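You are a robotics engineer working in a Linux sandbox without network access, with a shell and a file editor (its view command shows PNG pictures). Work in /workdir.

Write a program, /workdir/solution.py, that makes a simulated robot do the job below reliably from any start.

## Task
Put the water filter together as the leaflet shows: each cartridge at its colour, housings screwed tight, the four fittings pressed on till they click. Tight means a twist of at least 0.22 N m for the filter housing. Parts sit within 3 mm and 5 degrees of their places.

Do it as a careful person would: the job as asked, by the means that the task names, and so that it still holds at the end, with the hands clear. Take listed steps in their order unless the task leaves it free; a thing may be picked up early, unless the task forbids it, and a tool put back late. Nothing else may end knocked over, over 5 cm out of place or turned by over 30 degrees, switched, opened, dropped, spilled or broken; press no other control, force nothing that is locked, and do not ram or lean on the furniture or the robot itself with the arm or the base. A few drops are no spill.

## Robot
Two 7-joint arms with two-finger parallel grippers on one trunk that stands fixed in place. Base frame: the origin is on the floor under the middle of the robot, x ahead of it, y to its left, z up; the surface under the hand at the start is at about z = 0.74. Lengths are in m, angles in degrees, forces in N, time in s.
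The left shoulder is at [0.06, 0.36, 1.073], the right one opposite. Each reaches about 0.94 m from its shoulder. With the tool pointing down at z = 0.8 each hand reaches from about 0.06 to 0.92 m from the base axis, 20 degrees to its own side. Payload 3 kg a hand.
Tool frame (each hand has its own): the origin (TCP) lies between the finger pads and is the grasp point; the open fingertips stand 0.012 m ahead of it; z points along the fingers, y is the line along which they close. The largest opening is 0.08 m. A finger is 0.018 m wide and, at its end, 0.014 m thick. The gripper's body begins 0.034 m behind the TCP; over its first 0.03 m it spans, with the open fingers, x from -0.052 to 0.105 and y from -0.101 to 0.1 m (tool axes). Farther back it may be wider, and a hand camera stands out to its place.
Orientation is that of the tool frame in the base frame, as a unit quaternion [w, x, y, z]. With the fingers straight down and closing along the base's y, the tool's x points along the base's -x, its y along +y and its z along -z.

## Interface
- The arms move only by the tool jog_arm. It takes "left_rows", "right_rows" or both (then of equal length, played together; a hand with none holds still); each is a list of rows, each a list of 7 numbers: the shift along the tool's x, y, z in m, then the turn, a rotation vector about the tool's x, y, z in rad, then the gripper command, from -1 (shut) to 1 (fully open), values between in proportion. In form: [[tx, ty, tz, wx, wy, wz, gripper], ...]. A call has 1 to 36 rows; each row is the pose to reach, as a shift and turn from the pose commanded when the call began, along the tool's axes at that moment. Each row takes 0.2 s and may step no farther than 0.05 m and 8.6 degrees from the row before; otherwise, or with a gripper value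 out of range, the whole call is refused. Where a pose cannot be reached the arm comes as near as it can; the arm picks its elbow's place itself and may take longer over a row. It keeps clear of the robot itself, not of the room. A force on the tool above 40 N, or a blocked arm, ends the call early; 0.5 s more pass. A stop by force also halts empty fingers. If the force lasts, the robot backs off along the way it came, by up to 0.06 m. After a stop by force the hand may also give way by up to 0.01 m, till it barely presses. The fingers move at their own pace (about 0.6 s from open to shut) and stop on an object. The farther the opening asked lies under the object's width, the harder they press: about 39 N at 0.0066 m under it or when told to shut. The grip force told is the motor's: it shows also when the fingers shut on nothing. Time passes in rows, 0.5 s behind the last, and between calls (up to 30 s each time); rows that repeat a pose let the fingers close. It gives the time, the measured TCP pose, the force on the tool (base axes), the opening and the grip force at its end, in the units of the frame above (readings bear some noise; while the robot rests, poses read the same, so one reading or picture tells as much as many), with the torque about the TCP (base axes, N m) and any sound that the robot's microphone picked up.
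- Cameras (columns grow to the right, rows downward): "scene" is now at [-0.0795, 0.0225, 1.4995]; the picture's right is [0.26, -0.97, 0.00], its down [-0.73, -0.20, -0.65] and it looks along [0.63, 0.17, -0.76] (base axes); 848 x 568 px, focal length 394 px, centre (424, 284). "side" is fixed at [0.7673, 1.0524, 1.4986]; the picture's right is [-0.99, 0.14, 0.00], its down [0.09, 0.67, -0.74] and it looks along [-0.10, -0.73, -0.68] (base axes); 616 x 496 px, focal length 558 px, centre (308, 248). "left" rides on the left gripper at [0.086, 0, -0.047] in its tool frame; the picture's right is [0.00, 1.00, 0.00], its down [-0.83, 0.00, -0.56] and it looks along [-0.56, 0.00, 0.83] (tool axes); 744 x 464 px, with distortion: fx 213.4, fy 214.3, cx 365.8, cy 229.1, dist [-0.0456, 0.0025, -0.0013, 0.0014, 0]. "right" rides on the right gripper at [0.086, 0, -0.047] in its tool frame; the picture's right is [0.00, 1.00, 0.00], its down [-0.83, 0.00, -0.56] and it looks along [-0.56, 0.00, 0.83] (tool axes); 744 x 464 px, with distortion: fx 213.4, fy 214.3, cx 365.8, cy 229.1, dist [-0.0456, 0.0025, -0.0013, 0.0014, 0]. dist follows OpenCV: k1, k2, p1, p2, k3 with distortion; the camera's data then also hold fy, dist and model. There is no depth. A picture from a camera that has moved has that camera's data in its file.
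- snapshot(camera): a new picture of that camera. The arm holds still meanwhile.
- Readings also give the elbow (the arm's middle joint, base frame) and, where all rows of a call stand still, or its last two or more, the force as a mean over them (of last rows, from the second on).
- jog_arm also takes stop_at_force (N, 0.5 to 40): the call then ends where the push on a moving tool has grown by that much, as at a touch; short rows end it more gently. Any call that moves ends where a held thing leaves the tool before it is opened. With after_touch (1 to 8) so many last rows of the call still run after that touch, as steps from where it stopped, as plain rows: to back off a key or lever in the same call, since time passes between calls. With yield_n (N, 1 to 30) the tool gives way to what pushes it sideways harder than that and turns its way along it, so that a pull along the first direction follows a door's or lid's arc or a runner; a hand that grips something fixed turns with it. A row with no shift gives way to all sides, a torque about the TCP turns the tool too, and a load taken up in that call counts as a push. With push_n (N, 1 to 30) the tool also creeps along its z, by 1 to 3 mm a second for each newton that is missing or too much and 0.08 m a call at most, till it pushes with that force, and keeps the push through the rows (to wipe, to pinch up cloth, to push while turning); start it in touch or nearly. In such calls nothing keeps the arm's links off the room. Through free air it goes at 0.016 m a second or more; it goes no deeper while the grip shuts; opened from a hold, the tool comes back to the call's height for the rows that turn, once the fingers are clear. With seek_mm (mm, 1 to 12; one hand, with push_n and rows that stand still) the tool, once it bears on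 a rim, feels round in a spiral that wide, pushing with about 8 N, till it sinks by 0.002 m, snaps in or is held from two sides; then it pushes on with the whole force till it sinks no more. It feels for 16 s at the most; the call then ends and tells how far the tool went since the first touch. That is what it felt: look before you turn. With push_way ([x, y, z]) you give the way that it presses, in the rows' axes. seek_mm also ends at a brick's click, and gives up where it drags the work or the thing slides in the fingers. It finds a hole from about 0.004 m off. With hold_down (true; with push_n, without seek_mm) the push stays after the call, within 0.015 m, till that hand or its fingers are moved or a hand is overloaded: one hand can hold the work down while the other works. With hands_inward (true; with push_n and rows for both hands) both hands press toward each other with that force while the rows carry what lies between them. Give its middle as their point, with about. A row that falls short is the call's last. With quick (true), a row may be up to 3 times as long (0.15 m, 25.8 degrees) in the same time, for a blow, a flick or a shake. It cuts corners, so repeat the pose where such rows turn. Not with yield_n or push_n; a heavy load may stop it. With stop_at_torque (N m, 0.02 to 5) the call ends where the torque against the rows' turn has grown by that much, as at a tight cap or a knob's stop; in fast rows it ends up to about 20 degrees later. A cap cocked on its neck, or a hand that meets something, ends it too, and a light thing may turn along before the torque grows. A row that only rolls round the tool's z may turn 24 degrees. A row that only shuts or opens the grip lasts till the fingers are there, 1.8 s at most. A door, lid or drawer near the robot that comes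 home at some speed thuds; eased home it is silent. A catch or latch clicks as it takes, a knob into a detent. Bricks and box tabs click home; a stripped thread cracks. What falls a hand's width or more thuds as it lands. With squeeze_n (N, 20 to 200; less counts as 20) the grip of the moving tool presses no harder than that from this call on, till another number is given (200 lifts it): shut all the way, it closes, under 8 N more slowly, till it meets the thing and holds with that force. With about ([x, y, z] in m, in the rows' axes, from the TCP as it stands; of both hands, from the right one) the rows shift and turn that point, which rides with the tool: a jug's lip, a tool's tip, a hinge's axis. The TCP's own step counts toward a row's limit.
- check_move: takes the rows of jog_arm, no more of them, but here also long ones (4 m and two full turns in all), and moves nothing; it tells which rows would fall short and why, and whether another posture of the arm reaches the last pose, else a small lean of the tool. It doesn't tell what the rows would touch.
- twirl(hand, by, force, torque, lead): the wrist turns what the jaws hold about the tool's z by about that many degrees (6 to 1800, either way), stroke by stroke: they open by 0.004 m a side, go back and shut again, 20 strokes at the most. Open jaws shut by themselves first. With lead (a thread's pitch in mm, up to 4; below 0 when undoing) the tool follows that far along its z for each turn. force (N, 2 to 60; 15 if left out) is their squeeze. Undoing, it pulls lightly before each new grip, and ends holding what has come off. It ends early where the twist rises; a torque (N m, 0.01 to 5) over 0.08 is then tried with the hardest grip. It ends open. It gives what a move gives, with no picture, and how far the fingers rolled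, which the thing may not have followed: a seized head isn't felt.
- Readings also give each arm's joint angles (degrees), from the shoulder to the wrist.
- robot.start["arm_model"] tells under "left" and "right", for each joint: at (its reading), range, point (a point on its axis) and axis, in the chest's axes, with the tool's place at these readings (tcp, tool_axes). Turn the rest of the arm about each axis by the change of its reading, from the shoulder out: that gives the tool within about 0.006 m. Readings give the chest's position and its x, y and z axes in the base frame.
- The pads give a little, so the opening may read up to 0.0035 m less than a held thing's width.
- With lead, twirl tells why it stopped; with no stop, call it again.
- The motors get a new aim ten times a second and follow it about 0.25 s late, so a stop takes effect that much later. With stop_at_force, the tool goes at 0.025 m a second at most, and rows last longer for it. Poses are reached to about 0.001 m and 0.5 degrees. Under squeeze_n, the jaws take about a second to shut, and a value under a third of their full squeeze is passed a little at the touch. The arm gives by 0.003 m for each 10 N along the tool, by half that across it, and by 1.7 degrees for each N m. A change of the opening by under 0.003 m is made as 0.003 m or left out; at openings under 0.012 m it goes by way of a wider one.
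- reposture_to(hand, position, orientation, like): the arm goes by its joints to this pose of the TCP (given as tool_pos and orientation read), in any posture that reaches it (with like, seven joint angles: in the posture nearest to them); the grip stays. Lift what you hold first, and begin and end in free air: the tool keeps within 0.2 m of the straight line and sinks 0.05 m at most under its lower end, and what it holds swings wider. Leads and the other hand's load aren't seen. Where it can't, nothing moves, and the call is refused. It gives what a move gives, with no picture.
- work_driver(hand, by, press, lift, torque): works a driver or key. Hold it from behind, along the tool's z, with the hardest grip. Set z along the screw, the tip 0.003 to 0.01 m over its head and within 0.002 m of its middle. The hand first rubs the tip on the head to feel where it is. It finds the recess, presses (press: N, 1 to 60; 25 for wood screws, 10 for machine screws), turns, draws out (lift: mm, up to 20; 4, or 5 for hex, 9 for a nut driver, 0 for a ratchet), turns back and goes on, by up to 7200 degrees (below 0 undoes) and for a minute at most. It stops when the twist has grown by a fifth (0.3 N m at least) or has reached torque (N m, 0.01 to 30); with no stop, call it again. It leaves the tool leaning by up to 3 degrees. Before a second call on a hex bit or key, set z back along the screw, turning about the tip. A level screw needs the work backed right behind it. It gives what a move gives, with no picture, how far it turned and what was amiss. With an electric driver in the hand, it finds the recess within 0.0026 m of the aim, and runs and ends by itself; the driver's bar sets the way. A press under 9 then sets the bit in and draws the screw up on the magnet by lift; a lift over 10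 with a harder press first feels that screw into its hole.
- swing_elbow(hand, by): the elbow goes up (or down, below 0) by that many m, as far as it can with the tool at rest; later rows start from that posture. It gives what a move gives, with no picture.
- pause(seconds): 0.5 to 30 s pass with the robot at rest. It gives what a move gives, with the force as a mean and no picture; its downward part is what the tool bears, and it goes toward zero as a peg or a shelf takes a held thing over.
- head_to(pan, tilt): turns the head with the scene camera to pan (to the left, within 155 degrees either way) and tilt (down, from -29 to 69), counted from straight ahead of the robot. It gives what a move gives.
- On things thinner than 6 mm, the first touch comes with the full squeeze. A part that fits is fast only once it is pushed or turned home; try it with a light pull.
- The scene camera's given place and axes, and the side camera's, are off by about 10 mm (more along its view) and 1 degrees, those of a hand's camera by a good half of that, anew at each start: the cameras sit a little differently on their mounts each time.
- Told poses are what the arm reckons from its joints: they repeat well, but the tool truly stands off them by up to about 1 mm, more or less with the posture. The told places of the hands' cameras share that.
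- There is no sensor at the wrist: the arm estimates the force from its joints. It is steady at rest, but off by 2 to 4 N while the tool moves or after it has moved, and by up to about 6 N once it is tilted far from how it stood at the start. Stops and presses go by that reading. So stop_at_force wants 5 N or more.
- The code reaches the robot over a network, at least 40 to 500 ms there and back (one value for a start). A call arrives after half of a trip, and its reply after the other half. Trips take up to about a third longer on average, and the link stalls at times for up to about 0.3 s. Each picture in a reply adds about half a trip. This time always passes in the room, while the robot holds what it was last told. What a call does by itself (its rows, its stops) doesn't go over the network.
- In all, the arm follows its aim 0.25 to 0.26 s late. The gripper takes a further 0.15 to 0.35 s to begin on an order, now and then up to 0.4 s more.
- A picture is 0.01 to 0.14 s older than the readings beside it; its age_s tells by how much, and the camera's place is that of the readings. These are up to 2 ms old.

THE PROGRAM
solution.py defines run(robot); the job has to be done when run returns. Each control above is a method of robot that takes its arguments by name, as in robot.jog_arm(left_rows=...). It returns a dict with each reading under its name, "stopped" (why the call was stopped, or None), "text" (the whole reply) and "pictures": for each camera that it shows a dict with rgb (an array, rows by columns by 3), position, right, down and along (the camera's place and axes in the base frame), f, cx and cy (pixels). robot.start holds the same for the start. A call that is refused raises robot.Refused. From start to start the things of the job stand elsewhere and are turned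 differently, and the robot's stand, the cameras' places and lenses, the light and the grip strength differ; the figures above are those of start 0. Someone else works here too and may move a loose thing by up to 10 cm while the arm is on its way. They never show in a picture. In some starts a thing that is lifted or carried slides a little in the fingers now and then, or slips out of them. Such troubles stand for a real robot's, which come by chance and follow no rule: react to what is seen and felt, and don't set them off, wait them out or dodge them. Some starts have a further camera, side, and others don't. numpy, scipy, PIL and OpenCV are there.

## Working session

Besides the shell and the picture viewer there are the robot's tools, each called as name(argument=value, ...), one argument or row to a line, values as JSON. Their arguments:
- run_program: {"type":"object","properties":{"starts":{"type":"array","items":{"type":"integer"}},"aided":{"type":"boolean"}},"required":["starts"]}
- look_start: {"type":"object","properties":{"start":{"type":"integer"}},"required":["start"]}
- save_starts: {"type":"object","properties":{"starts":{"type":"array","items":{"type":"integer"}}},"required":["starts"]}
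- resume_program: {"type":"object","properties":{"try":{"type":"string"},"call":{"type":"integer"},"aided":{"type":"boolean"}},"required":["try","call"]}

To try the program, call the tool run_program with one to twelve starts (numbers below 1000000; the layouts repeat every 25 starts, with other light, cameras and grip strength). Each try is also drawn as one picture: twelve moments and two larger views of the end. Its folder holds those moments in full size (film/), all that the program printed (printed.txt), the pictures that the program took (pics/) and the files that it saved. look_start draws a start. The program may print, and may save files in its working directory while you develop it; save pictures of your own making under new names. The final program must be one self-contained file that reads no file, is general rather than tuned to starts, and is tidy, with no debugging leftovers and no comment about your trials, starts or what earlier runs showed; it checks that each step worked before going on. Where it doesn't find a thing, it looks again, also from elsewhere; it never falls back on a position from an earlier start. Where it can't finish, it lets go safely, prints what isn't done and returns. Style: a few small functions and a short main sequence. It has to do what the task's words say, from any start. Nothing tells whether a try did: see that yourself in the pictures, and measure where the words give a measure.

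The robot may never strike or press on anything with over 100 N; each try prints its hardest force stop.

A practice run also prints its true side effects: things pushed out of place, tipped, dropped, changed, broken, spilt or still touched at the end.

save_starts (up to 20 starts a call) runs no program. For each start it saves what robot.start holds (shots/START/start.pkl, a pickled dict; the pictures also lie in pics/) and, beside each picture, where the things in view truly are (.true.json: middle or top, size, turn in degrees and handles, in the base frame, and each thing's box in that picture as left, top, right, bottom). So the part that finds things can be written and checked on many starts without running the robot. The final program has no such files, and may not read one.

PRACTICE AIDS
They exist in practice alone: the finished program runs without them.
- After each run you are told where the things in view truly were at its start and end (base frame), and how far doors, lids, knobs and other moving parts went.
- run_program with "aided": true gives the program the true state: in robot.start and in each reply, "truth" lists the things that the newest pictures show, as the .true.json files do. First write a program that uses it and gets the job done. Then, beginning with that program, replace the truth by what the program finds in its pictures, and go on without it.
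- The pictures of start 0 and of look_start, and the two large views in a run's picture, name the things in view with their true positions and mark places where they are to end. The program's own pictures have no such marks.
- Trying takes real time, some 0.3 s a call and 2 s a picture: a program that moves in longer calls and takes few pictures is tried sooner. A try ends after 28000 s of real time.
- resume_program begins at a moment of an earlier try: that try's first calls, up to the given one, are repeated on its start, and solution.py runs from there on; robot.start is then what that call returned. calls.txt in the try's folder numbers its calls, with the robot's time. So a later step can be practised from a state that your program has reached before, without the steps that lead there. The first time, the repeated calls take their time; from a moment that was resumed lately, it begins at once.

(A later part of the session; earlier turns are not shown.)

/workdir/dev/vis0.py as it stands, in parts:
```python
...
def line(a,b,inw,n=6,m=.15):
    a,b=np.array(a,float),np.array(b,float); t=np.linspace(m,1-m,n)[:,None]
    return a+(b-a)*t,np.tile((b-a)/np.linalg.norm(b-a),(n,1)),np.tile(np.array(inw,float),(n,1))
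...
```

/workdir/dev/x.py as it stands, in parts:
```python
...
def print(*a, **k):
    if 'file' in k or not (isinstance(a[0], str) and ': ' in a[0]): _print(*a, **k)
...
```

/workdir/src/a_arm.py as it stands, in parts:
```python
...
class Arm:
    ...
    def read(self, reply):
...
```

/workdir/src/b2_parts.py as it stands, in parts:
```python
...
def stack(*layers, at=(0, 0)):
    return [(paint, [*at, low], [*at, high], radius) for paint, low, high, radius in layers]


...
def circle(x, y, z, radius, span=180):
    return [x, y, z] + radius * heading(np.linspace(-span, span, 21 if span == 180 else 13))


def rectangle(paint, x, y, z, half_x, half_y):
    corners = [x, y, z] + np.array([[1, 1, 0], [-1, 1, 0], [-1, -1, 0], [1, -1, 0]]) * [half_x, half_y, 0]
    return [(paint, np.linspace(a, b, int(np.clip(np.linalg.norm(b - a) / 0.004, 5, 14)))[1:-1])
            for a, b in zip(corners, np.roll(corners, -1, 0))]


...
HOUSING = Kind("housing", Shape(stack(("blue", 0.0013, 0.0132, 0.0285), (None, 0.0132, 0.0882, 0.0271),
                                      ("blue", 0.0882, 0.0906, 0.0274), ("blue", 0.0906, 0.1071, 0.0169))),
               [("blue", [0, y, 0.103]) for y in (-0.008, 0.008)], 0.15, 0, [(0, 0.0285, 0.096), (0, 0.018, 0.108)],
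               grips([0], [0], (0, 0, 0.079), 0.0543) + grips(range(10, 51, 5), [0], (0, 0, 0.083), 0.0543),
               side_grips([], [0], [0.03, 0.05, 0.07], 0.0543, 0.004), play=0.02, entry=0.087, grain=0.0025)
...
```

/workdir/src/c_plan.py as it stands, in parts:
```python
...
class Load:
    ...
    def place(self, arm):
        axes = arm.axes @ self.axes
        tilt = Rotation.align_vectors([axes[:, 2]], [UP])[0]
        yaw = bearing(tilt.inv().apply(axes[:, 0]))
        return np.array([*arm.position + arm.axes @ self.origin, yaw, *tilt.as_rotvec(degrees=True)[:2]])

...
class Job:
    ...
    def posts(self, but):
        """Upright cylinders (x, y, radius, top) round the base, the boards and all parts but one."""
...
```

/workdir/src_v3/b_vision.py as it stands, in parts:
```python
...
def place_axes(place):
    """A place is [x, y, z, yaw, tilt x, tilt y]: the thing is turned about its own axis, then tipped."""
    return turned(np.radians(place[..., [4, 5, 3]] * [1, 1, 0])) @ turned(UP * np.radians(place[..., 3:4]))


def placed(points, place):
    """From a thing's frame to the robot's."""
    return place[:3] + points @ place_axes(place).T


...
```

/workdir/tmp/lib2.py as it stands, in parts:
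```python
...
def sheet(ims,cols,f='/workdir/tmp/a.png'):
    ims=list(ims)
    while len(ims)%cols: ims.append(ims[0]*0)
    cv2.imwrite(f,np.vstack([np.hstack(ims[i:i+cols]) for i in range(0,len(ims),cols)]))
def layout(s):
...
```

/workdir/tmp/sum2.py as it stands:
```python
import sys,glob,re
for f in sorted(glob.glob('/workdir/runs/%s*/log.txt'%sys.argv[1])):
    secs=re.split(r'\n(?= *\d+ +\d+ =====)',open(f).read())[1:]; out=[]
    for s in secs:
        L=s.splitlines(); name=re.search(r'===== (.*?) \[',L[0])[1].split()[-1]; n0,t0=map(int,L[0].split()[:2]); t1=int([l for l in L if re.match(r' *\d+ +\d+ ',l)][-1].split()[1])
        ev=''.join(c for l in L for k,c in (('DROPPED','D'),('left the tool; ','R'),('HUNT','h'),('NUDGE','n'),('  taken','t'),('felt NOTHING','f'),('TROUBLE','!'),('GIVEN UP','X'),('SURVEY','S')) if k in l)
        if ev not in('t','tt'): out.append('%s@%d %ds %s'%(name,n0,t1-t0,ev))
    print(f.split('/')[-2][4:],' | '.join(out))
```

```bash
cd /workdir && cat dev/log.py dev/drop.py dev/x.py; cat mk.sh lg.sh lf.sh; ls; ls runs 2>/dev/null | tail -3; cat tmp/lib2.py
```

```text
# ================= development logging (not part of the final program)
import pickle, functools, traceback, time
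np.set_printoptions(precision=4, suppress=True, linewidth=200)
_L = open('log.txt', 'w'); _V = open('views.pkl', 'wb'); _S = dict(n=0, snaps=[], truth=None, job=None, clock=0, seen={}, part=None)
def log(*a): print('%4d %4.0f' % (_S['n'], _S['clock']), *a, file=_L, flush=True)
def r3(x, k=3): return np.round(np.asarray(x, float), k).tolist()
def pl(p): return '[%.4f %.4f %.4f %.0f %.0f %.0f]' % tuple(p)
class _R:
    def __init__(s, r): s.r, s.start, s.Refused = r, r.start, r.Refused
    def __getattr__(s, k):
        def f(**kw):
            o = getattr(s.r, k)(**kw); _S['n'] += 1; _S['clock'] = o.get('clock', _S['clock']); _S['last'] = o
            h = [l for l in o.get('text', '').splitlines() if l.startswith('heard')]
            st = (o.get('stopped') or '').split('hand): ')[-1]
            if h or (st and not ('stop_at_force' in kw and 'changed' in st) and 'torque' not in st): log('  !!', {a: b for a, b in kw.items() if 'rows' not in a}, st[:40], h, r3(o.get('left_tool_pos', [])), o.get('left_ft_force'), o.get('left_gripper_width'))
            return o
        return f
NAMES = {'seal': 'housing seal', 'housing': 'filter housing', 'yellow cartridge': 'sediment', 'black cartridge': 'carbon', 'green cartridge': 'mineral', 'base': 'filter base'}
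CEN = {'elbow': [.0055, 0, .018], 'spout': [.0165, 0, .054], 'base': [-.004, 0, -.009], 'seal': [0, 0, 0], 'housing': [0, 0, .054], 'stopper': [0, 0, .0135], 'knob': [0, 0, .0095]}
def true_of(kind, p):
    T = [t for t in _S['truth'] or [] if NAMES.get(kind.name, kind.name) in t['name']]
    if not T: return ''
    c = placed(np.array(CEN.get(kind.name, [0, 0, .045])), p)
    t = min(T, key=lambda t: np.linalg.norm(t['centre'] - c))
    return 'err %s%s tilt %s' % (r3((c - t['centre']) * 1000, 1), ' yaw %.1f' % wrapped(p[3] - t['yaw'] - (180 if kind is BASE else 270)) if kind.keyed else '', t['tilt'])
_look = Job.look
def _look2(job):
    v = _look(job); o = _S['last']; _S['job'] = job; _S['truth'] = o.get('truth'); v.n = _S['n']; P = _S['part']
    pickle.dump(dict(o['pictures']['left'], rgb=cv2.imencode('.png', o['pictures']['left']['rgb'])[1], board=job.board.place, n=_S['n'], tool=(job.arm.position, job.arm.axes), w=job.arm.width, truth=o.get('truth'), mount=job.mount.copy(), base=job.base, bench=job.bench, part=P and P.kind.name,
                            place=P and P.place, load=job.load.place(job.arm) if job.load else None,
                            parts=[dict(vars(p), kind=p.kind.name) for p in job.parts], held=job.load and dict(vars(job.load), part=job.parts.index(job.load.part))), _V); _V.flush()
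    for t in o.get('truth') or []:
        old = _S['seen'].setdefault(t['name'], [])
        if not any(np.linalg.norm(np.array(t['centre']) - c) < .004 for c in old):
            if len(old) >= (3 if 'housing' in t['name'] else 1) and not (P and P.touched and not P.lost and NAMES.get(P.kind.name, P.kind.name) in t['name']):
                log('MOVED', t['name'], t['centre'], t['yaw'], t['tilt'], 'from', min(old, key=lambda c: np.linalg.norm(np.array(t['centre']) - c)))
            old.append(t['centre'])
    return v
Job.look = _look2
def wrap(name, after=None, before=None):
    f = globals()[name]
    @functools.wraps(f)
    def g(*a, **k):
        if before: before(*a, **k)
        t = time.process_time(); r = f(*a, **k); _S['dt'] = time.process_time() - t
        if after: after(r, *a, **k)
        return r
    globals()[name] = g
    for k in FITTERS:
        if FITTERS[k] is f: FITTERS[k] = g
def _sup(views, kind, p, **k): return r3([support([v.without(v.fingers)], kind.shape_at(p), p, **k)[0] for v in views][-3:], 2)
wrap('calibrate', lambda r, job: log('calibrated', job.mount, pl(job.base), true_of(BASE, job.base), _sup(r, BASE, job.base)))
def _sight(r, job, part, views, guesses, any_posture=False):
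    p = part.place if r else guesses[0] if len(guesses) else None
    if p is None: return log('  sight', part.kind.name, 'NONE')
    if part.kind.rest or part is _S['part'] or not r or not _S['part']: log('  sight', part.kind.name, 'ok' if r else 'NO', pl(p), _sup(views, part.kind, p), true_of(part.kind, p) if part.kind is not BOARD else '')
wrap('sight', _sight)
wrap('follow_spout', lambda r, job, part, v, port: log('  spout', r, port, pl(part.place), _sup([v], SPOUT, part.place), true_of(SPOUT, part.place)))
wrap('sight_base', lambda r, job, v: log('  base', 'ok' if r else 'SHIFTED', r3(job.base[:4], 4), _sup([uncovered(job, v)], BASE, job.base, least_seen=.3), true_of(BASE, job.base)))
wrap('plan', lambda r, job, part: log('  plan', r3(r.grip), 'pick', r3(r.pick(part)[3:], 0), r.spot is not None and pl(r.spot), 'swing %.0f' % r.pick_turn if part.kind.keyed else '', '%.0fs' % _S['dt']))
wrap('press', lambda r, arm, pose, force, *a: log('  press', force, 'left %.1f' % (r * 1000)))
wrap('feel', lambda r, arm, home, *a: log('  felt NOTHING') if r is None else np.abs(r - home).max() > 1e-5 and log('  felt at', r3([1000 * (r - home)[:3] @ heading(home[3] + t) for t in (0, 90)], 1)))
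wrap('caught', lambda r, job, part: r and log('CAUGHT', part.seat))
_untw = Arm.untwist
def _untw2(arm): log('UNTWIST', arm.joints); _untw(arm); log('   now', arm.joints, r3(arm.pose))
Arm.untwist = _untw2
_play0 = Arm.play
def _play1(arm, poses, **k):
    _play0(arm, poses, **k); _S['jm'] = np.maximum(_S.get('jm', 0), np.abs(arm.joints))
    if arm.short: log('SHORT', traceback.extract_stack()[-5].name, traceback.extract_stack()[-6].name, r3(arm.pose, 2), 'for', r3(poses[-1], 2), r3(arm.joints, 0), [l for l in _S['last']['text'].splitlines() if 'out of reach' in l][0].split('can: ')[-1].replace(' (1 is at the shoulder)', '')[-90:])
Arm.play = _play1
wrap('plan_nudge', lambda r, job, part: log('  NUDGE', r3(r[0]), r3((r[1] - r[0])[:2]), '%.0fs' % _S['dt']))
wrap('survey', None, lambda *a: log('SURVEY'))
wrap('take', lambda r, job, part, way: log('  taken', job.load.width, job.arm.width, 'dz %.1f' % (1000 * (job.load.origin - in_hand(way.grip)[0])[2])))
wrap('tighten', lambda r, *a: log('  tight', r, _S.pop('turn', 0)))
wrap('sight_seal', lambda r, job, part: log('  ring', r3((r - job.seat(part))[:3] * 1000, 1), r3(r[4:], 0), true_of(SEAL, r)))
wrap('sight_load', lambda r, job, v: log('  load', 'ok' if r else 'SLID', _S['before'], job.arm.width, '' if r else pl(job.load.place(job.arm)) + true_of(job.load.part.kind, job.load.place(job.arm))),
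     lambda job, v: _S.update(before=(r3(support([v], job.load.part.kind.shape, job.load.place(job.arm), least_seen=.4), 2), true_of(job.load.part.kind, job.load.place(job.arm)))))
wrap('hunt', lambda r, job, part: log('  found', pl(part.place), '%.0fs' % _S['dt']), lambda job, part: log('HUNT', part.kind.name))
wrap('back_off', None, lambda job, part: log('TROUBLE', traceback.format_exc().splitlines()[-1][:70]))
wrap('find_base', None, lambda job: log('FIND BASE'))
wrap('install', None, lambda job, part: (_S.update(part=part), log('=====', part.kind.name, part.seat, r3(_S.pop('jm', [0] * 7)[:5:2], 0))))
_install = install
def install(job, part):
    if part.kind.name.split()[-1] in SKIP: return
    try: _install(job, part)
    except Trouble as t: log('GIVEN UP', t); print(part.kind.name, t); part.lost = True; GO_ON or _raise(t)
SKIP = (); GO_ON = False
def _raise(t): raise t
_move = Arm.move
def _move2(arm, *g, **k):
    a = arm.pose; r = _move(arm, *g, **k)
    if 'push_n' in k: _S['turn'] = round(_S.get('turn', 0) + wrapped(a[3] - arm.pose[3]))
    if 'push_n' in k and (k['spin'] < 50 or not r): log('  stroke %.1f z %.4f' % (wrapped(a[3] - arm.pose[3]), arm.position[2]), r, _S['last']['left_ft_torque'][2])
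    return r
Arm.move = _move2
_run = run
def restore(robot, d):
    job = Job(robot); job.mount[:] = d['mount']; job.base, job.bench = np.array(d['base']), np.array(d['bench']); job.board.place = None if d.get('board') is None else np.array(d['board']); K = {k.name: k for k, _ in sum(LEAFLET,[])}
    job.parts = [Part(**{k: K[x] if k == 'kind' else np.array(x) if k in ('place', 'home') and x is not None else x for k, x in p.items() if k != 'dropped'}) for p in d['parts']]
    if d['held']: job.load = Load(**{k: job.parts[x] if k == 'part' else x if k == 'width' else np.array(x) for k, x in d['held'].items()})
    job.arm.jaws = -1 if d['held'] else job.arm.width / .04 - 1
    return job
def run(robot):
    try: _run(_R(robot))
    except Exception: log(traceback.format_exc()); print(traceback.format_exc()[-200:])
    if _S['job']: print('fitted', sum(p.fitted for p in _S['job'].parts))


# ---- dev only: lets parts fall on purpose to try the recovery
_rng = None; _align = align; _play = Arm.play
def align(job, part, way):
    global _rng
    _rng = _rng or np.random.default_rng(int(abs(job.bench[0]) * 1e7) + SEED)
    if not hasattr(part, 'dropped'):
        part.dropped = _rng.random() < DROP.get(part.kind.name.split()[-1], 0)
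        _S['drop'] = int(_rng.integers(1, 30 if part.kind is SEAL else 45)) if part.dropped else None
    try: r = _align(job, part, way)
    except Trouble: _S['drop'] = None; raise
    if _S.get('drop'): _S['drop'] = 1; job.arm.go(job.arm.pose)
    return r
def _play2(arm, poses, **k):
    n = _S.get('drop')
    if n and n > len(poses): _S['drop'] = n - len(poses)
    elif n:
        _S['drop'] = None; poses = (list(poses) + [poses[-1]] * 4)[:n + 4]
        rows = [arm.row(p) for p in poses]
        for row in rows[n - 1:]: row[6] = (arm.width + .012) / .04 - 1
        arm.read(arm.robot.jog_arm(left_rows=rows)); arm.aim, arm.aim_axes = arm.position, arm.axes
        _play(arm, [arm.pose]); log('DROPPED at', r3(arm.position)); arm.stopped = 'emulated: left the tool'; return
    _play(arm, poses, **k)
Arm.play = _play2
GO_ON = True; SEED = 2
DROP = {'seal': .08, 'cartridge': .17, 'housing': .15, 'stopper': .45, 'elbow': .45, 'knob': .45, 'spout': .45}
_print = print
def print(*a, **k):
    if 'file' in k or not (isinstance(a[0], str) and ': ' in a[0]): _print(*a, **k)
class Enough(Exception): pass
_inst2 = install; _look3 = Job.look
def install(job, part):
    _S['t0'] = _S['clock']
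    try: _inst2(job, part)
    except Enough:
        log('GIVEN UP time'); print(part.kind.name, 'took too long'); _S['t0'] = _S['clock']; back_off(job, part)
def _look4(job):
    if _S['clock'] - _S.get('t0', 0) > 750: raise Enough()
    return _look3(job)
Job.look = _look4
#!/bin/bash
cd /workdir; cat src/a_arm.py src/b_vision.py src/b2_parts.py src/c_plan.py src/d_find.py src/e_steps.py "$@" > solution.py; python -c "import ast;ast.parse(open('solution.py').read())"; wc -l solution.py
#!/bin/bash
sed -E 's/np.int64//g; s/, / /g; s/ +/ /g; s/stop_at_//; s/cartridge/cart/' /workdir/runs/$1*/log.txt | cut -c1-${2:-150}
#!/bin/bash
# condensed log from a section on: lf.sh RUN PATTERN [width]
./lg.sh $1 ${3:-160} | awk -v p="$2" '$0~p{f=1} f' | awk '/ press [85] /{if(s=="") s=$1" touch:"; s=s" "($4==8?"*":"")$NF; next} {if(s!=""){print s}; s=""; print} END{if(s!="")print s}' | grep -v 'MOVED.*board'
dev
lf.sh
lg.sh
mk.sh
pics
runs
shots
solution.py
src
src_v1
src_v2
src_v3
start0
tmp
050_start84
050_start85
050_start86
import pickle,glob,time,sys,os,json
os.environ['OPENBLAS_NUM_THREADS']='1'
exec(''.join(open(f).read() for f in sorted(glob.glob('/workdir/src/*.py'),key=lambda f:f.replace('b2','bz'))))
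np.set_printoptions(precision=4,suppress=True,linewidth=170)
KINDS={k.name:k for k,_ in sum(LEAFLET,[])}
class FA:
    def __init__(s,d): s.position,s.axes=d['tool']; s.width=d['w']; s.shoulder=np.array([.06,.36,1.073]); s.aim,s.aim_axes=s.position,s.axes
    unwound=Arm.unwound; pose=Arm.pose
def mk(d,m=None):
    if d['rgb'].ndim<3: d=dict(d,rgb=cv2.imdecode(d['rgb'],1))
    v=View(d,FA(d),d['mount'].copy() if m is None else m); v.d=d; return v
def loadrun(r):
    f=glob.glob('/workdir/runs/%s*/views.pkl'%r)[0]; f=open(f,'rb'); D={}
    while True:
        try: d=pickle.load(f)
        except Exception: return D
        for d in d if isinstance(d,list) else [d]: D[d['n']]=d
def mkjob(d):
    job=Job.__new__(Job); job.arm=FA(d); job.mount=d['mount']; job.base=d['base']; job.bench=d['bench']; job.table=.74
    job.parts=[Part(**{k:x for k,x in dict(p,kind=KINDS[p['kind']]).items() if k in Part.__dataclass_fields__}) for p in d['parts']]
    job.board=Part(BOARD,d.get('board')); job.load=d['held'] and Load(**{k:x for k,x in dict(d['held'],part=job.parts[d['held']['part']]).items() if k!='source'}); return job
def draw(v,items,k=3,crop=None,size=130):
    im=cv2.resize((v.rgb*(.6+.4*v.free[...,None])).astype(np.uint8)[...,::-1],None,fx=k,fy=k,interpolation=cv2.INTER_CUBIC)
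    for o,p in items:
        e,pt=o.outline((v.eye-p[:3])@place_axes(p)); e=placed(e,p); mid,inw=v.normals(e); f,ok=v.trace(e,pt,1.5)
        for q,n,g in zip(mid,inw,ok):
            P=lambda q:tuple(np.round((q+.5)*k-.5).astype(int).clip(-9999,9999).tolist())
            cv2.circle(im,P(q),1,(0,255,0) if g.any() else (255,0,255),-1)
    if crop is not None:
        c=(v.pixels(np.array(crop))*k).astype(int); s=int(size*k)//2; im=np.pad(im,((s,s),(s,s),(0,0))); c=np.clip(c,0,np.array(im.shape[1::-1])-2*s); im=im[c[1]:c[1]+2*s,c[0]:c[0]+2*s]
    return im[::-1,::-1].copy()
def sheet(ims,cols,f='/workdir/tmp/a.png'):
    ims=list(ims)
    while len(ims)%cols: ims.append(ims[0]*0)
    cv2.imwrite(f,np.vstack([np.hstack(ims[i:i+cols]) for i in range(0,len(ims),cols)]))
def layout(s):
    T={}
    for f in glob.glob(f'/workdir/shots/{s}/pics/*.true.json'):
        for t in json.load(open(f))['things']: T[(t['name'],tuple(t['centre']))]=t
    T=list(T.values()); job=Job.__new__(Job); job.arm=FA(dict(tool=(np.array([.5,.4,1.]),tool_axes(np.zeros(5))),w=.08)); job.table=.74; job.load=None
    b=[t for t in T if t['name']=='filter base'][0]; job.base=job.bench=np.array([*(b['centre'][:2]+.004*heading(b['yaw']+180)[:2]),.774,b['yaw']+180,0,0])
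    N={'seal':'housing seal','housing':'filter housing','yellow cartridge':'sediment','black cartridge':'carbon','green cartridge':'mineral'}
    job.parts=[]
    for k,_ in sum(LEAFLET,[]):
        t=[t for t in T if N.get(k.name,k.name) in t['name']][0]; T.remove(t); yaw=wrapped(t['yaw']+270) if k.keyed else 0
        p=np.array([*(t['centre'][:2]-{'elbow':.0055,'spout':.0165}.get(k.name,0)*heading(yaw)[:2]),.74+k.rest,yaw,0,0]); p=k.standing(p,[yaw])[0]; p[:2]-=.0056*heading(yaw)[:2]*(k is SPOUT); job.parts.append(Part(k,p,p))
    st,el=[q.place for q in job.parts if q.kind in(STOPPER,ELBOW)]; job.board=Part(BOARD,np.r_[(st+el)[:2]/2,.748,bearing(el-st),0,0])
    return job
```

```bash
cd /workdir && python tmp/sum2.py 050; ./lf.sh 050_start80 "===== elbow" 150 | head -120
```

```text
start75 cartridge@109 113s tD!ht | housing@299 150s St | knob@526 252s tD!hhhtht
start77 seal@51 203s tD!ht | cartridge@212 451s tD!hthtR!hnhnhtht
start78 cartridge@111 166s tR!htht | cartridge@229 261s tD!h!ht | housing@527 221s St | stopper@731 760s tD!hh!h!h!h!hX! | elbow@1102 490s tD!hthtR!hthttt | spout@1323 755s tD!hhhhh!hhhX!
start79 spout@556 756s tD!hthnht!h!hhnhnhnhX!
start80 seal@24 99s tD!h | housing@212 702s tD!h!h!h!h!h!h!h!h!h!h!h!X | housing@601 739s tD!h!h!h!h!h!h!h!h!h!h!h!X | elbow@1123 786s tD!htff!hnhnhnhX!
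start81 cartridge@171 141s tD!htt | housing@249 208s Sht | housing@433 250s tht | stopper@566 321s tD!h!h!ht | elbow@722 608s tD!h!h!hnhth!htt | knob@963 356s tD!hht!hhtht | spout@1134 754s tD!h!hhn!h!h!h!h!hX!
start82 cartridge@138 163s tD!htht | cartridge@231 221s tD!hnhtht | stopper@556 191s tD!htht | elbow@661 568s ttR!h!h!hnhthtt | knob@917 754s tD!hthtf!ht!htff!htf!hX! | spout@1361 751s tD!hnh!h!hnhhX!
start83 cartridge@163 185s tR!htht
start84 cartridge@166 89s tD!ht | housing@363 629s tD!h!h!h!h!h!h!h!h!h!h!h!X | elbow@762 121s tD!ht
start85 seal@24 88s !St | seal@76 423s !S!S!S!S!S!S!S!S!S!S!S!X | spout@784 750s tD!hnhhhX!
start86 cartridge@119 80s tD!ht | cartridge@203 367s tD!h!ht | stopper@650 633s tD!hnh!h!hnh!h!h!h!h!h!h!X | elbow@939 366s tD!hthttt | knob@1113 107s tD!ht
1123 2021 ===== elbow [0.158 -0.0223 0 90] [36.0 25.0 19.0]
1123 2021 plan [-90.0 15.0 0.006 0.0 0.031 0.028 0.0 0.0] pick [49.0 15.0] [0.7304 0.5734 0.7480 -60 0 0] swing 0 17s
1127 2044 MOVED drain stopper [0.745 0.413 0.788] 161.0 0 from [0.745 0.411 0.815]
1127 2044 sight elbow ok [0.7677 0.6149 0.7480 138 0 0] [0.42] err [-0.4 0.6 0.0] yaw -1.3 tilt 0
1129 2046 sight elbow ok [0.7675 0.6150 0.7480 138 0 0] [0.53] err [-0.6 0.7 0.0] yaw -0.7 tilt 0
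1134 2055 taken 0.0281 0.0281 dz -0.4
1138 2067 DROPPED at [0.733 0.568 0.826]
1138 2067 TROUBLE <run_path>.Trouble: emulated: left the tool
1144 2077 MOVED inlet elbow [0.735 0.565 0.772] 24.0 18 from [0.764 0.618 0.766]
1144 2077 base ok [0.6405 0.2913 0.774 40.971] [0.51] err [-0.5 0.7 0.0] yaw -0.0 tilt 0
1144 2077 HUNT elbow
1156 2099 sight elbow ok [0.7311 0.5745 0.7549 295 15 4] [0.37 0.43 0.43] err [-0.5 -0.1 -1.3] yaw 0.5 tilt 18
1156 2099 found [0.7311 0.5745 0.7549 295 15 4] 7s
1156 2099 plan [90.0 15.0 0.006 0.0 0.031 0.028 0.0 0.0] pick [25.0 19.0] False swing 0 17s
1159 2125 sight elbow ok [0.7318 0.5746 0.7549 294 15 4] [0.41] err [0.2 -0.1 -1.3] yaw 0.3 tilt 18
1161 2127 sight elbow ok [0.7320 0.5749 0.7549 293 15 4] [0.36] err [0.3 0.2 -1.3] yaw -1.2 tilt 18
1166 2136 taken 0.0306 0.0306 dz 0.2
1171 2146 load ok ([0.11] 'err [-1.5 1.9 -0.8] yaw 0.8 tilt 18') 0.0306 
1171 2146 base ok [0.6405 0.2913 0.774 40.971] [0.14] err [-0.5 0.7 0.0] yaw -0.0 tilt 0
1174 2150 load ok ([0.18] 'err [-1.0 1.3 -1.7] yaw 0.8 tilt 18') 0.0306 
1174 2150 base ok [0.6398 0.291 0.774 40.9125] [0.28] err [-1.3 0.4 0.0] yaw -0.1 tilt 0
1176 touch: *10.2 10.6 10.3 10.5 9.7 *9.7 10.2 9.5 *9.5 10.0 9.1 *9.1 9.3 *9.0 10.1 10.4 8.6 *8.7 9.2 *9.1 9.6 *9.5 10.0 10.1 10.2 10.5 10.2 10.4
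1244 2278 felt NOTHING
1248 2282 load ok ([0.19] 'err [-0.1 1.7 -2.2] yaw -1.0 tilt 17') 0.0302 
1248 2282 base ok [0.6398 0.291 0.774 40.9125] [0.2] err [-1.3 0.4 0.0] yaw -0.1 tilt 0
1251 2287 load ok ([0.21] 'err [-0.3 1.4 -1.7] yaw -1.0 tilt 18') 0.0302 
1251 2287 base ok [0.6398 0.2911 0.774 40.8749] [0.29] err [-1.2 0.4 0.0] yaw -0.1 tilt 0
1253 touch: *9.9 10.5 10.3 10.3 9.7 *9.5 10.0 9.7 *9.6 9.8 10.2 9.0 *8.7 8.3 *8.2 8.2 *8.2 9.1 *9.2 9.2 *9.2 9.1 *9.1 9.5 9.7 9.9 9.9 10.4 10.4 10.5 10.4 10.6 10.4 10.2 10.5 10.5 10.4
1346 2461 felt NOTHING
1350 2466 load ok ([0.19] 'err [-0.6 2.0 -2.1] yaw -3.1 tilt 20') 0.0302 
1350 2466 base ok [0.6398 0.2911 0.774 40.8749] [0.16] err [-1.2 0.4 0.0] yaw -0.1 tilt 0
1353 2471 load ok ([0.19] 'err [0.6 2.0 -1.8] yaw -3.0 tilt 20') 0.0302 
1353 2471 base ok [0.6398 0.2911 0.774 40.8484] [0.28] err [-1.2 0.5 0.0] yaw -0.2 tilt 0
1355 touch: *10.1 10.5 9.6 *9.6 10.2 10.6 9.4 *9.2 9.8 9.3 *9.3 9.2 *8.4 9.9 8.4 *8.4 10.5 7.9 *8.0
1397 2552 felt at [-4.5 -2.6]
1398 2556 press 33 left 6.9
1399 2560 press 33 left 4.0
1403 2568 press 33 left -3.0
1404 2571 press 33 left -3.3
1408 2579 press 33 left -2.9
1409 2582 press 33 left -3.3
1412 2587 TROUBLE <run_path>.Trouble: it has not clicked home
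1418 2596 MOVED filter base [0.635 0.291 0.765] -138.0 0 from [0.638 0.288 0.765]
1418 2596 MOVED sediment cart [0.704 0.353 0.819] 168.0 0 from [0.708 0.349 0.819]
1418 2596 MOVED housing seal [0.705 0.352 0.776] -160.0 0 from [0.708 0.348 0.776]
1418 2596 MOVED carbon cart [0.639 0.294 0.819] -128.0 1 from [0.642 0.291 0.819]
1418 2596 MOVED filter housing [0.638 0.294 0.832] 47.0 0 from [0.641 0.291 0.832]
1418 2596 MOVED inlet elbow [0.875 0.509 0.748] -42.0 90 from [0.735 0.565 0.772]
1418 2596 MOVED drain stopper [0.74 0.417 0.788] 162.0 0 from [0.745 0.413 0.788]
1418 2596 base ok [0.6382 0.2936 0.774 41.9819] [0.48] err [0.2 -0.0 0.0] yaw -0.0 tilt 0
1418 2596 HUNT elbow
1431 2619 sight elbow ok [0.8533 0.5096 0.7575 434 38 101] [0.43 0.22 0.49] err [-3.6 -0.4 4.4] yaw -154.1 tilt 90
1431 2619 found [0.8533 0.5096 0.7575 434 38 101] 8s
1431 2619 NUDGE [0.864 0.505 0.771 0.0 10.0] [-0.042 0.0] 13s
1437 2665 HUNT elbow
1450 2688 sight elbow ok [0.8915 0.5182 0.7490 141 62 -65] [0.33 0.35 0.43] err [-0.4 0.8 0.3] yaw -87.2 tilt 90
1450 2688 found [0.8915 0.5182 0.7490 141 62 -65] 8s
1450 2688 NUDGE [0.877 0.502 0.767 0.0 10.0] [-0.042 0.0] 14s
1456 2734 HUNT elbow
1469 2757 sight elbow ok [0.8524 0.5117 0.7570 437 36 102] [0.47 0.21 0.53] err [-3.5 -0.9 3.8] yaw -152.5 tilt 90
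1469 2757 found [0.8524 0.5117 0.7570 437 36 102] 7s
1469 2757 NUDGE [0.864 0.51 0.77 10.0 10.0] [-0.042 0.0] 12s
1475 2802 HUNT elbow
1478 2807 GIVEN UP time
1478 2807 TROUBLE <run_path>.Enough
1480 2810 ===== knob [-0.162 0.0238 0 0] [52.0 47.0 36.0]
1480 2810 plan [0.0 0.0 0.0 0.0 0.018 0.024 0.0 0.0] pick [-10.0 0.0] False 1s
1483 2814 sight knob ok [0.6979 0.5362 0.7485 0 0 0] [0.69] err [-1.1 0.2 -0.0] tilt 0
1485 2816 sight knob ok [0.6975 0.5364 0.7485 0 0 0] [0.79] err [-1.5 0.4 -0.0] tilt 0
1490 2824 taken 0.0241 0.0241 dz -0.2
1493 2831 load ok ([0.59] 'err [-0.6 0.9 0.7] tilt 0') 0.0241 
1493 2831 base SHIFTED [0.6382 0.2936 0.774 41.9819] [0.03] err [0.2 -0.0 0.0] yaw -0.0 tilt 0
1496 2834 load ok ([0.44] 'err [-0.4 0.9 0.4] tilt 0') 0.0241 
1496 2834 base ok [0.6375 0.2948 0.774 42.0459] [0.49] err [-0.5 1.1 0.0] yaw 0.0 tilt 0
1498 touch: *1.7
1499 2843 !! {'force': 33} the force on the tool passed its limit a ['heard: snap'] [0.503 0.203 0.787] [1.7 0.6 2.2] 0.0245
1499 2843 press 33 left -5.0
1501 2846 ===== spout [-0.162 -0.022 0 90] [28.0 20.0 21.0]
1501 2846 plan [180.0 0.0 0.014 0.0 0.098 0.01 0.0 0.0] pick [-41.0 5.0] False swing 0 1s
1505 2853 MOVED tap knob [0.501 0.203 0.784] -140.0 0 from [0.503 0.202 0.811]
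1505 2853 sight board ok [0.7492 0.5936 0.7480 49 0 0] [0.78] 
1505 2853 spout True False [0.8064 0.6599 0.7480 139 -3 -4] [0.41] err [-0.6 -1.3 -0.6] yaw 0.2 tilt 6
1507 2855 sight board ok [0.7494 0.5948 0.7480 49 0 0] [0.79] 
1507 2855 spout True False [0.8066 0.6610 0.7480 139 -3 -4] [0.47] err [-0.4 -0.2 -0.6] yaw 0.2 tilt 6
1512 2864 taken 0.0101 0.0101 dz 0.6
1517 2874 load ok ([0.33] 'err [-0.3 0.7 -0.8] yaw 0.1 tilt 1') 0.0101 
1517 2874 base ok [0.6372 0.2951 0.774 42.0555] [0.45] err [-0.8 1.4 0.0] yaw 0.1 tilt 0
1520 2878 load SLID ([0.3] 'err [-0.8 1.0 -0.8] yaw 0.4 tilt 1') 0.0101 [0.5338 0.1688 0.8016 132 -2 -2]err [0.2 0.5 -2.1] yaw 0.4 tilt 1
1520 2878 base ok [0.637 0.295 0.774 42.1041] [0.63] err [-1.0 1.3 0.0] yaw 0.1 tilt 0
1522 2880 load ok ([0.38] 'err [1.0 0.1 -1.4] yaw 0.3 tilt 1') 0.0101 
1522 2880 base ok [0.6371 0.2948 0.774 42.0894] [0.62] err [-0.8 1.2 0.0] yaw 0.1 tilt 0
1524 touch: *-1.1
1525 2888 !! {'force': 33} the force on the tool changed by as much ['heard: snap'] [0.523 0.179 0.868] [-0.2 1.0 3.4] 0.0104
1525 2888 press 33 left -5.6
```

```bash
cd /workdir && for s in 77 78 79 80 81 82 84 85 86 75; do echo "-- $s"; ./lg.sh 050_start$s 140 | grep -E "calibrated|DROPPED|=====.*(housing|spout)" | awk '/=====/{h=$0;next} /DROPPED/{if(h!="")print h; print; h=""; next} {print}' | grep -A1 -E "calibrated|=====" | grep -v '^--' | cut -c1-150; done; ./lf.sh 050_start85 "===== seal" 150 | head -40; ls runs/050_start84; cat shots/0/pics/000_scene.true.json | head -c 1500
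```

```text
-- 77
 14 28 calibrated [ 0.0003 -0.0025 -0.0074 0.0037 -0.0056 0.0053] [0.6751 0.2768 0.7740 41 0 0] err [0.1 0.1 0.0] yaw -0.3 tilt 0 [0.35 0.47
 64 121 DROPPED at [0.762 0.352 0.817]
-- 78
 15 28 calibrated [-0.004 0.005 0.0004 -0.0046 0.0039 -0.0031] [0.6600 0.2950 0.7740 43 0 0] err [0.1 0.3 0.0] yaw 0.5 tilt 0 [0.49 0.59 0.5
 242 421 DROPPED at [0.664 0.409 0.867]
 657 1206 ===== housing [0.0 0 0.004 0] [26.0 24.0 16.0]
 750 1374 DROPPED at [0.736 0.424 0.832]
1323 2640 ===== spout [-0.162 -0.022 0 90] [52.0 67.0 68.0]
1337 2666 DROPPED at [0.533 0.422 0.865]
-- 79
 15 26 calibrated [-0.0007 -0.001 -0.0017 0.0023 -0.012 -0.0015] [0.6589 0.2820 0.7740 45 0 0] err [1.1 0.1 0.0] yaw -0.7 tilt 0 [0.4 0.54 0
 556 917 ===== spout [-0.162 -0.022 0 90] [25.0 35.0 27.0]
 571 942 DROPPED at [0.515 0.336 0.872]
-- 80
 15 28 calibrated [-0.0037 0.0046 -0.004 0.0081 -0.0045 -0.0137] [0.6666 0.2890 0.7740 41 0 0] err [-0.4 0.4 0.0] yaw -0.0 tilt 0 [0.47 0.57
 39 74 DROPPED at [0.622 0.244 0.818]
 212 361 ===== housing [-0.088 0 0.004 0] [69.0 67.0 10.0]
 228 386 DROPPED at [0.536 0.306 0.882]
 601 1063 ===== housing [0.088 0 0.004 0] [122.0 135.0 42.0]
 614 1087 DROPPED at [0.586 0.341 0.875]
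1004 1802 ===== housing [0.0 0 0.004 0] [135.0 145.0 44.0]
1138 2067 DROPPED at [0.733 0.568 0.826]
-- 81
 14 27 calibrated [ 0.0005 -0.0031 0.0018 0.0075 -0.0086 -0.0025] [0.6990 0.2796 0.7740 47 0 0] err [0.2 -0.3 0.0] yaw -0.3 tilt 0 [0.54 0.6
 185 319 DROPPED at [0.627 0.348 0.875]
 433 776 ===== housing [0.0 0 0.004 0] [14.0 22.0 16.0]
 582 1055 DROPPED at [0.761 0.416 0.832]
1134 2320 ===== spout [-0.162 -0.022 0 90] [127.0 134.0 58.0]
1148 2346 DROPPED at [0.633 0.438 0.86]
-- 82
 15 26 calibrated [-0.0003 -0.0026 -0.0027 -0.008 0.0091 0.001 ] [0.6860 0.2866 0.7740 38 0 0] err [0.8 0.1 0.0] yaw 0.2 tilt 0 [0.61 0.68 0
 151 226 DROPPED at [0.624 0.366 0.868]
 482 823 ===== housing [0.0 0 0.004 0] [25.0 17.0 15.0]
 572 976 DROPPED at [0.769 0.406 0.833]
1361 2474 ===== spout [-0.162 -0.022 0 90] [138.0 136.0 80.0]
1374 2494 DROPPED at [0.634 0.482 0.871]
-- 84
 15 26 calibrated [-0.006 -0.0007 -0.004 -0.0083 0.0059 -0.0045] [0.7013 0.2782 0.7740 47 0 0] err [-0.5 -1.7 0.0] yaw -0.3 tilt 0 [0.45 0.5
 183 280 DROPPED at [0.702 0.278 0.884]
 363 579 ===== housing [0.0 0 0.004 0] [18.0 28.0 20.0]
 380 606 DROPPED at [0.629 0.348 0.89]
-- 85
 15 28 calibrated [ 0.0025 0.0044 0.0041 0.0004 0.0008 -0.0069] [0.6728 0.2934 0.7740 46 0 0] err [-0.0 -0.4 0.0] yaw -0.1 tilt 0 [0.48 0.65
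 784 1321 ===== spout [-0.162 -0.022 0 90] [58.0 71.0 45.0]
 800 1352 DROPPED at [0.453 0.26 0.872]
-- 86
 15 26 calibrated [ 0.0028 -0.0022 -0.0038 0.0027 0.0008 0.0041] [0.6700 0.2911 0.7740 49 0 0] err [-0.7 0.0 0.0] yaw 0.3 tilt 0 [0.34 0.48 
 133 205 DROPPED at [0.751 0.506 0.862]
 576 925 ===== housing [0.0 0 0.004 0] [16.0 24.0 15.0]
 663 1078 DROPPED at [0.672 0.483 0.798]
-- 75
 14 26 calibrated [ 0.0066 0.0045 0.004 -0.0037 0.0071 -0.0087] [0.6770 0.2779 0.7740 41 0 0] err [-1.0 -0.7 0.0] yaw -0.1 tilt 0 [0.56 0.63
 126 206 DROPPED at [0.744 0.335 0.891]
 380 665 ===== housing [0.0 0 0.004 0] [24.0 23.0 16.0]
 543 969 DROPPED at [0.51 0.195 0.837]
 24 41 ===== seal [-0.088 0 0.002 0] [40.0 28.0 27.0]
 24 41 plan [0.0 0.0 0.0 0.025 0.011 0.005 0.0 0.0] pick [-70.0 0.0] False 0s
 27 53 sight seal ok [0.5351 0.3265 0.7583 0 0 0] [0.73] err [-0.9 -0.5 0.3] tilt 0
 29 55 sight seal ok [0.5356 0.3266 0.7583 0 0 0] [0.85] err [-0.4 -0.4 0.3] tilt 0
 33 62 TROUBLE <run_path>.Trouble: the grip missed
 39 69 MOVED housing seal [0.541 0.327 0.758] -124.0 10 from [0.536 0.327 0.758]
 39 69 base ok [0.6725 0.2936 0.774 45.889] [0.54] err [-0.2 -0.3 0.0] yaw -0.1 tilt 0
 39 69 SURVEY
 48 82 sight seal ok [0.5810 0.3896 0.7583 0 0 0] [0.52 0.79 0.76] err [-1.0 -0.4 0.3] tilt 0
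 48 82 sight seal ok [0.4866 0.2608 0.7583 0 0 0] [0.78 0.73 0.76] err [-0.4 -0.2 0.3] tilt 0
 48 82 sight seal ok [0.5397 0.3262 0.7583 0 0 0] [0.55 0.38 0.5] err [-1.3 -0.8 0.3] tilt 10
 48 82 sight stopper ok [0.7495 0.5825 0.7485 0 0 0] [0.53 0.0 0.63] err [-0.5 -0.5 -0.0] tilt 0
 48 82 sight knob ok [0.7183 0.5432 0.7485 0 0 0] [0.64 0.14 0.51] err [-0.7 -0.8 -0.0] tilt 0
 48 82 sight elbow ok [0.7844 0.6252 0.7480 140 0 0] [0.3 0.0 0.44] err [-0.8 -0.3 0.0] yaw -1.2 tilt 0
 48 82 plan [0.0 0.0 0.0 0.025 0.011 0.005 0.0 0.0] pick [-20.0 0.0] False 0s
 51 90 sight seal ok [0.4865 0.2608 0.7583 0 0 0] [0.75] err [-0.5 -0.2 0.3] tilt 0
 53 92 sight seal ok [0.4868 0.2608 0.7583 0 0 0] [0.83] err [-0.2 -0.2 0.3] tilt 0
 58 101 taken 0.0047 0.0047 dz 0.5
 61 105 load ok ([0.63] 'err [-0.4 0.3 -0.3] tilt 0') 0.0047 
 61 105 base ok [0.6727 0.2937 0.774 45.8983] [0.75] err [-0.1 -0.2 0.0] yaw -0.1 tilt 0
 66 112 base ok [0.6726 0.2941 0.774 45.8802] [0.59] err [-0.1 0.3 0.0] yaw -0.1 tilt 0
 66 112 ring [0.8 -0.5 12.3] [-1.0 -1.0] err [0.2 -0.5 -0.7] tilt 0
 69 118 press 32 left 1.8
 73 127 !! {'force': 32} the force on the tool passed its limit a [] [0.612 0.231 0.79] [-0.4 0.4 4.9] 0.0507
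 73 127 press 32 left 0.2
 76 129 base ok [0.673 0.2939 0.774 45.9485] [0.6] err [0.3 0.0 0.0] yaw -0.1 tilt 0
 76 129 ring [0.6 -0.2 0.1] [-0.0 0.0] err [0.5 -0.6 0.1] tilt 0
 76 129 ===== seal [0.088 0 0.002 0] [22.0 30.0 23.0]
 76 129 plan [0.0 0.0 0.0 0.025 0.011 0.005 0.0 0.0] pick [-70.0 0.0] False 1s
 80 134 sight seal ok [0.5410 0.3263 0.7583 0 0 0] [0.56] err [-0.0 -0.7 0.3] tilt 11
 82 136 sight seal ok [0.5386 0.3254 0.7583 0 0 0] [0.39] err [-2.4 -1.6 0.3] tilt 11
 86 143 TROUBLE <run_path>.Trouble: the grip missed
 92 150 base ok [0.6727 0.2936 0.774 45.9022] [0.54] err [-0.1 -0.3 0.0] yaw -0.1 tilt 0
 92 150 SURVEY
 101 163 sight seal ok [0.5820 0.3898 0.7583 0 0 0] [0.54 0.73 0.78] err [-0.0 -0.2 0.3] tilt 0
 101 163 sight seal ok [0.5416 0.3273 0.7583 0 0 0] [0.49 0.04 0.37] err [-1.4 0.3 1.3] tilt 15
 101 163 sight stopper ok [0.7499 0.5825 0.7485 0 0 0] [0.48 0.0 0.69] err [-0.1 -0.5 -0.0] tilt 0
 101 163 sight knob ok [0.7178 0.5426 0.7485 0 0 0] [0.66 0.22 0.56] err [-1.2 -1.4 -0.0] tilt 0
 101 163 sight elbow ok [0.7841 0.6250 0.7480 140 0 0] [0.28 0.0 0.37] err [-1.1 -0.5 0.0] yaw -1.3 tilt 0
 101 163 plan [0.0 0.0 0.0 0.025 0.011 0.005 0.0 0.0] pick [-70.0 0.0] False 1s
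calls.txt
film
film.png
log.txt
pics
printed.txt
solution.py
views.pkl
{"time_s": 0.0, "things": [{"name": "filter base", "centre": [0.675, 0.276, 0.765], "size": [0.37, 0.096, 0.05], "yaw": -139.0, "tilt": 0, "foot_top_z": [0.74, 0.79], "box": [361, 195, 448, 295]}, {"name": "housing seal", "centre": [0.612, 0.443, 0.758], "size": [0.057, 0.057, 0.004], "yaw": -133.0, "tilt": 0, "foot_top_z": [0.756, 0.761], "box": [325, 237, 346, 252]}, {"name": "sediment cartridge", "centre": [0.839, 0.479, 0.785], "size": [0.038, 0.038, 0.09], "yaw": -147.0, "tilt": 0, "foot_top_z": [0.74, 0.83], "box": [344, 170, 360, 202]}, {"name": "housing seal", "centre": [0.558, 0.384, 0.758], "size": [0.057, 0.057, 0.004], "yaw": -133.0, "tilt": 0, "foot_top_z": [0.756, 0.761], "box": [337, 254, 359, 271]}, {"name": "carbon cartridge", "centre": [0.915, 0.525, 0.785], "size": [0.038, 0.038, 0.09], "yaw": -112.0, "tilt": 0, "foot_top_z": [0.74, 0.83], "box": [339, 155, 353, 185]}, {"name": "housing seal", "centre": [0.503, 0.326, 0.758], "size": [0.057, 0.057, 0.004], "yaw": -133.0, "tilt": 0, "foot_top_z": [0.756, 0.761], "box": [351, 273, 373, 291]}, {"name": "mineral cartridge", "centre": [0.89, 0.431, 0.785], "size": [0.038, 0.038, 0.09], "yaw": -127.0, "tilt": 0, "foot_top_z": [0.74, 0.83], "box": [365, 163, 380, 194]}, {"name": "filter housing", "centre": [0.52, 0.078, 0.794], "size": [0.057, 0.057, 0.108], "yaw": -131.0, "tilt": 0, "foot_top_z": [0.74, 0.848], "box": [449, 266, 475, 310]}, {"name": "filter housing", "centre": [0.423, 0.189, 0.794], "size": [0.05
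```

View /workdir/start0/pics/000_side.png

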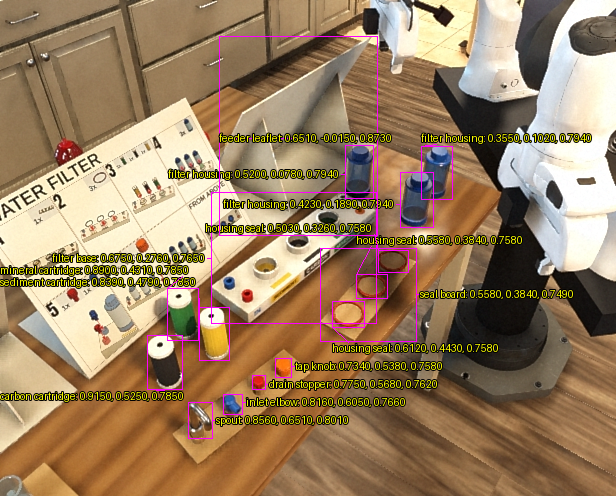

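```bash
cd /workdir && sed -n 28,40p runs/050_start85/calls.txt | cut -c1-330; cat > tmp/geo.py <<'E'
exec(open('/workdir/tmp/lib2.py').read())
import glob
im=np.full((700,1300,3),255,np.uint8); P=lambda q:(int(650+q[0]*1100),int(250+q[1]*1100))
col={'seal':(0,0,150),'housing':(255,0,0),'stopper':(0,0,255),'elbow':(255,100,0),'knob':(0,140,255),'spout':(120,120,120)}
for s in range(25):
    try: job=layout(s)
    except Exception as e: print(s,e); continue
    A=place_axes(job.base)
    for p in job.parts:
        q=(p.place[:3]-job.base[:3])@A; cv2.circle(im,P(q),int(1100*p.kind.posts[0][1]),col.get(p.kind.name,(0,160,0)),1)
    q=(job.arm.shoulder-job.base[:3])@A; cv2.circle(im,P(q),4,(0,0,0),-1)
    print(s,job.base[:4],q[:2], [np.round(((p.place[:3]-job.base[:3])@A)[:2],2).tolist() for p in job.parts if p.kind is HOUSING])
cv2.rectangle(im,P((-.188,-.048)),P((.18,.048)),(0,0,0),1)
for y in (.1,.2,.3): cv2.line(im,P((-.6,y)),P((.6,y)),(200,200,200),1)
cv2.imwrite('/workdir/tmp/a.png',im)
E
python tmp/geo.py | head -12
```

```text
28 54.7 s jog_arm
29 54.8 s snapshot
30 56.1 s jog_arm
31 58.4 s jog_arm
32 60.5 s jog_arm
33 61.7 s jog_arm
34 63.1 s jog_arm
35 64.8 s jog_arm
36 66.0 s jog_arm
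37 67.7 s jog_arm
38 68.8 s jog_arm
39 68.9 s snapshot
40 70.8 s jog_arm
0 [ 0.678   0.2786  0.774  41.    ] [-0.413   0.4669] [[-0.25, -0.05], [-0.25, 0.1], [-0.36, 0.08]]
1 [ 0.6606  0.283   0.774  49.    ] [-0.3359  0.5038] [[-0.25, -0.02], [-0.2, 0.16], [-0.34, 0.12]]
2 [ 0.675   0.2766  0.774  41.    ] [-0.4095  0.4664] [[-0.26, -0.06], [-0.25, 0.08], [-0.34, 0.1]]
3 [ 0.6599  0.2947  0.774  43.    ] [-0.3942  0.4569] [[-0.25, -0.05], [-0.27, 0.06], [-0.36, -0.06]]
4 [ 0.6578  0.2819  0.774  46.    ] [-0.3591  0.4843] [[-0.25, -0.02], [-0.22, 0.11], [-0.38, -0.01]]
5 [ 0.667   0.2886  0.774  41.    ] [-0.4113  0.4521] [[-0.27, -0.07], [-0.26, 0.03], [-0.37, 0.03]]
6 [ 0.6987  0.2799  0.774  47.    ] [-0.377   0.5217] [[-0.27, -0.01], [-0.29, 0.07], [-0.3, 0.18]]
7 [ 0.6852  0.2865  0.774  38.    ] [-0.4474  0.4428] [[-0.24, -0.07], [-0.24, 0.13], [-0.36, 0.07]]
8 [ 0.6864  0.2902  0.774  53.    ] [-0.3212  0.5423] [[-0.28, 0.01], [-0.2, 0.17], [-0.38, 0.11]]
9 [ 0.7017  0.2799  0.774  47.    ] [-0.3791  0.5239] [[-0.26, 0.0], [-0.28, 0.12], [-0.4, 0.09]]
10 [ 0.6728  0.2939  0.774  46.    ] [-0.3781  0.4867] [[-0.27, -0.05], [-0.25, 0.15], [-0.37, 0.03]]
11 [ 0.6706  0.291   0.774  49.    ] [-0.3485  0.5061] [[-0.27, -0.03], [-0.22, 0.13], [-0.31, 0.13]]
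```

View /workdir/tmp/a.png

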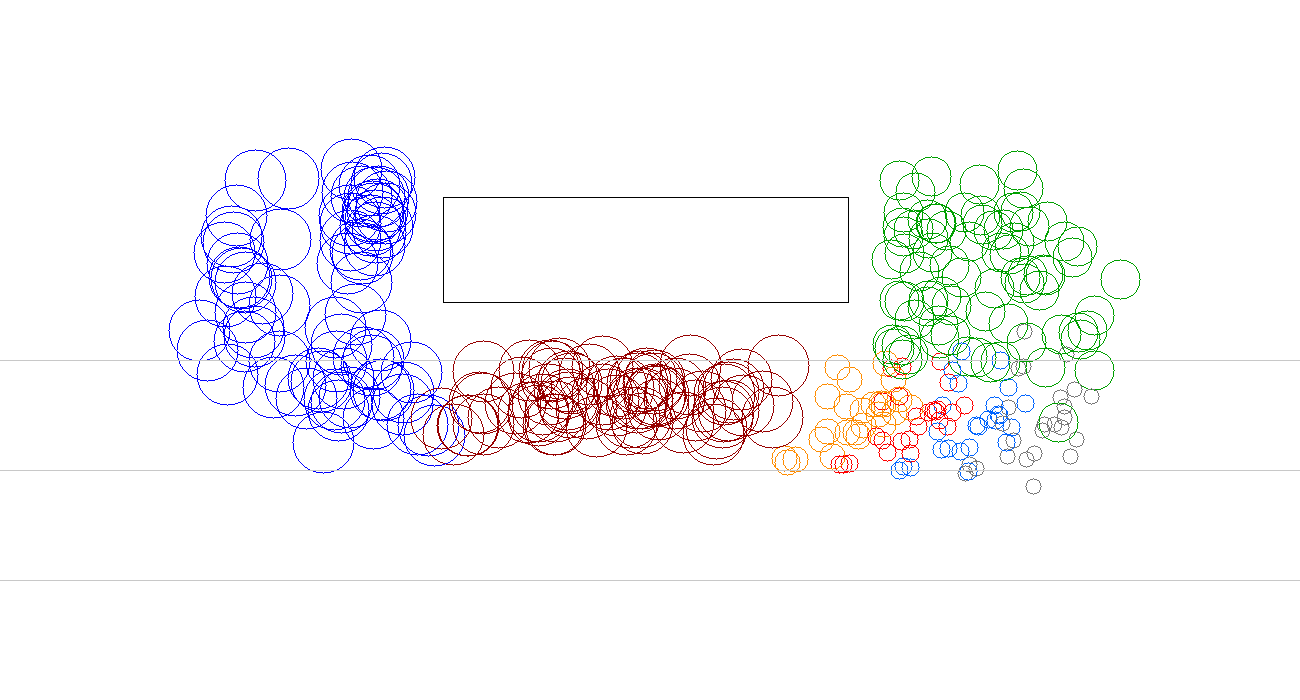

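```bash
cd /workdir && cat > tmp/ortho.py <<'E'
exec(open('/workdir/tmp/lib2.py').read())
ims=[]
for s in (0,4,5,6,8,9):
    job=layout(s); d=pickle.load(open(f'/workdir/shots/{s}/start.pkl','rb'))['pictures']; c=d['side'] if 'side' in d else d['scene']
    X,Y=np.meshgrid(np.arange(-.65,.65,.002),np.arange(-.4,.35,.002)); W=placed(np.stack([X,Y,0*X-.034],-1).reshape(-1,3),job.base)-np.array(c['position'])
    u=W@c['right']/(W@c['along'])*c['f']+c['cx']; v=W@c['down']/(W@c['along'])*c['f']+c['cy']
    im=cv2.remap(np.ascontiguousarray(c['rgb'][...,::-1]),u.reshape(X.shape).astype('f4'),v.reshape(X.shape).astype('f4'),cv2.INTER_LINEAR)
    for y in (.2,.3): cv2.line(im,(0,int((y+.4)/.002)),(650,int((y+.4)/.002)),(0,255,0),1)
    ims.append(im)
sheet(ims,2)
E
python tmp/ortho.py
```

```text
(no output)
```

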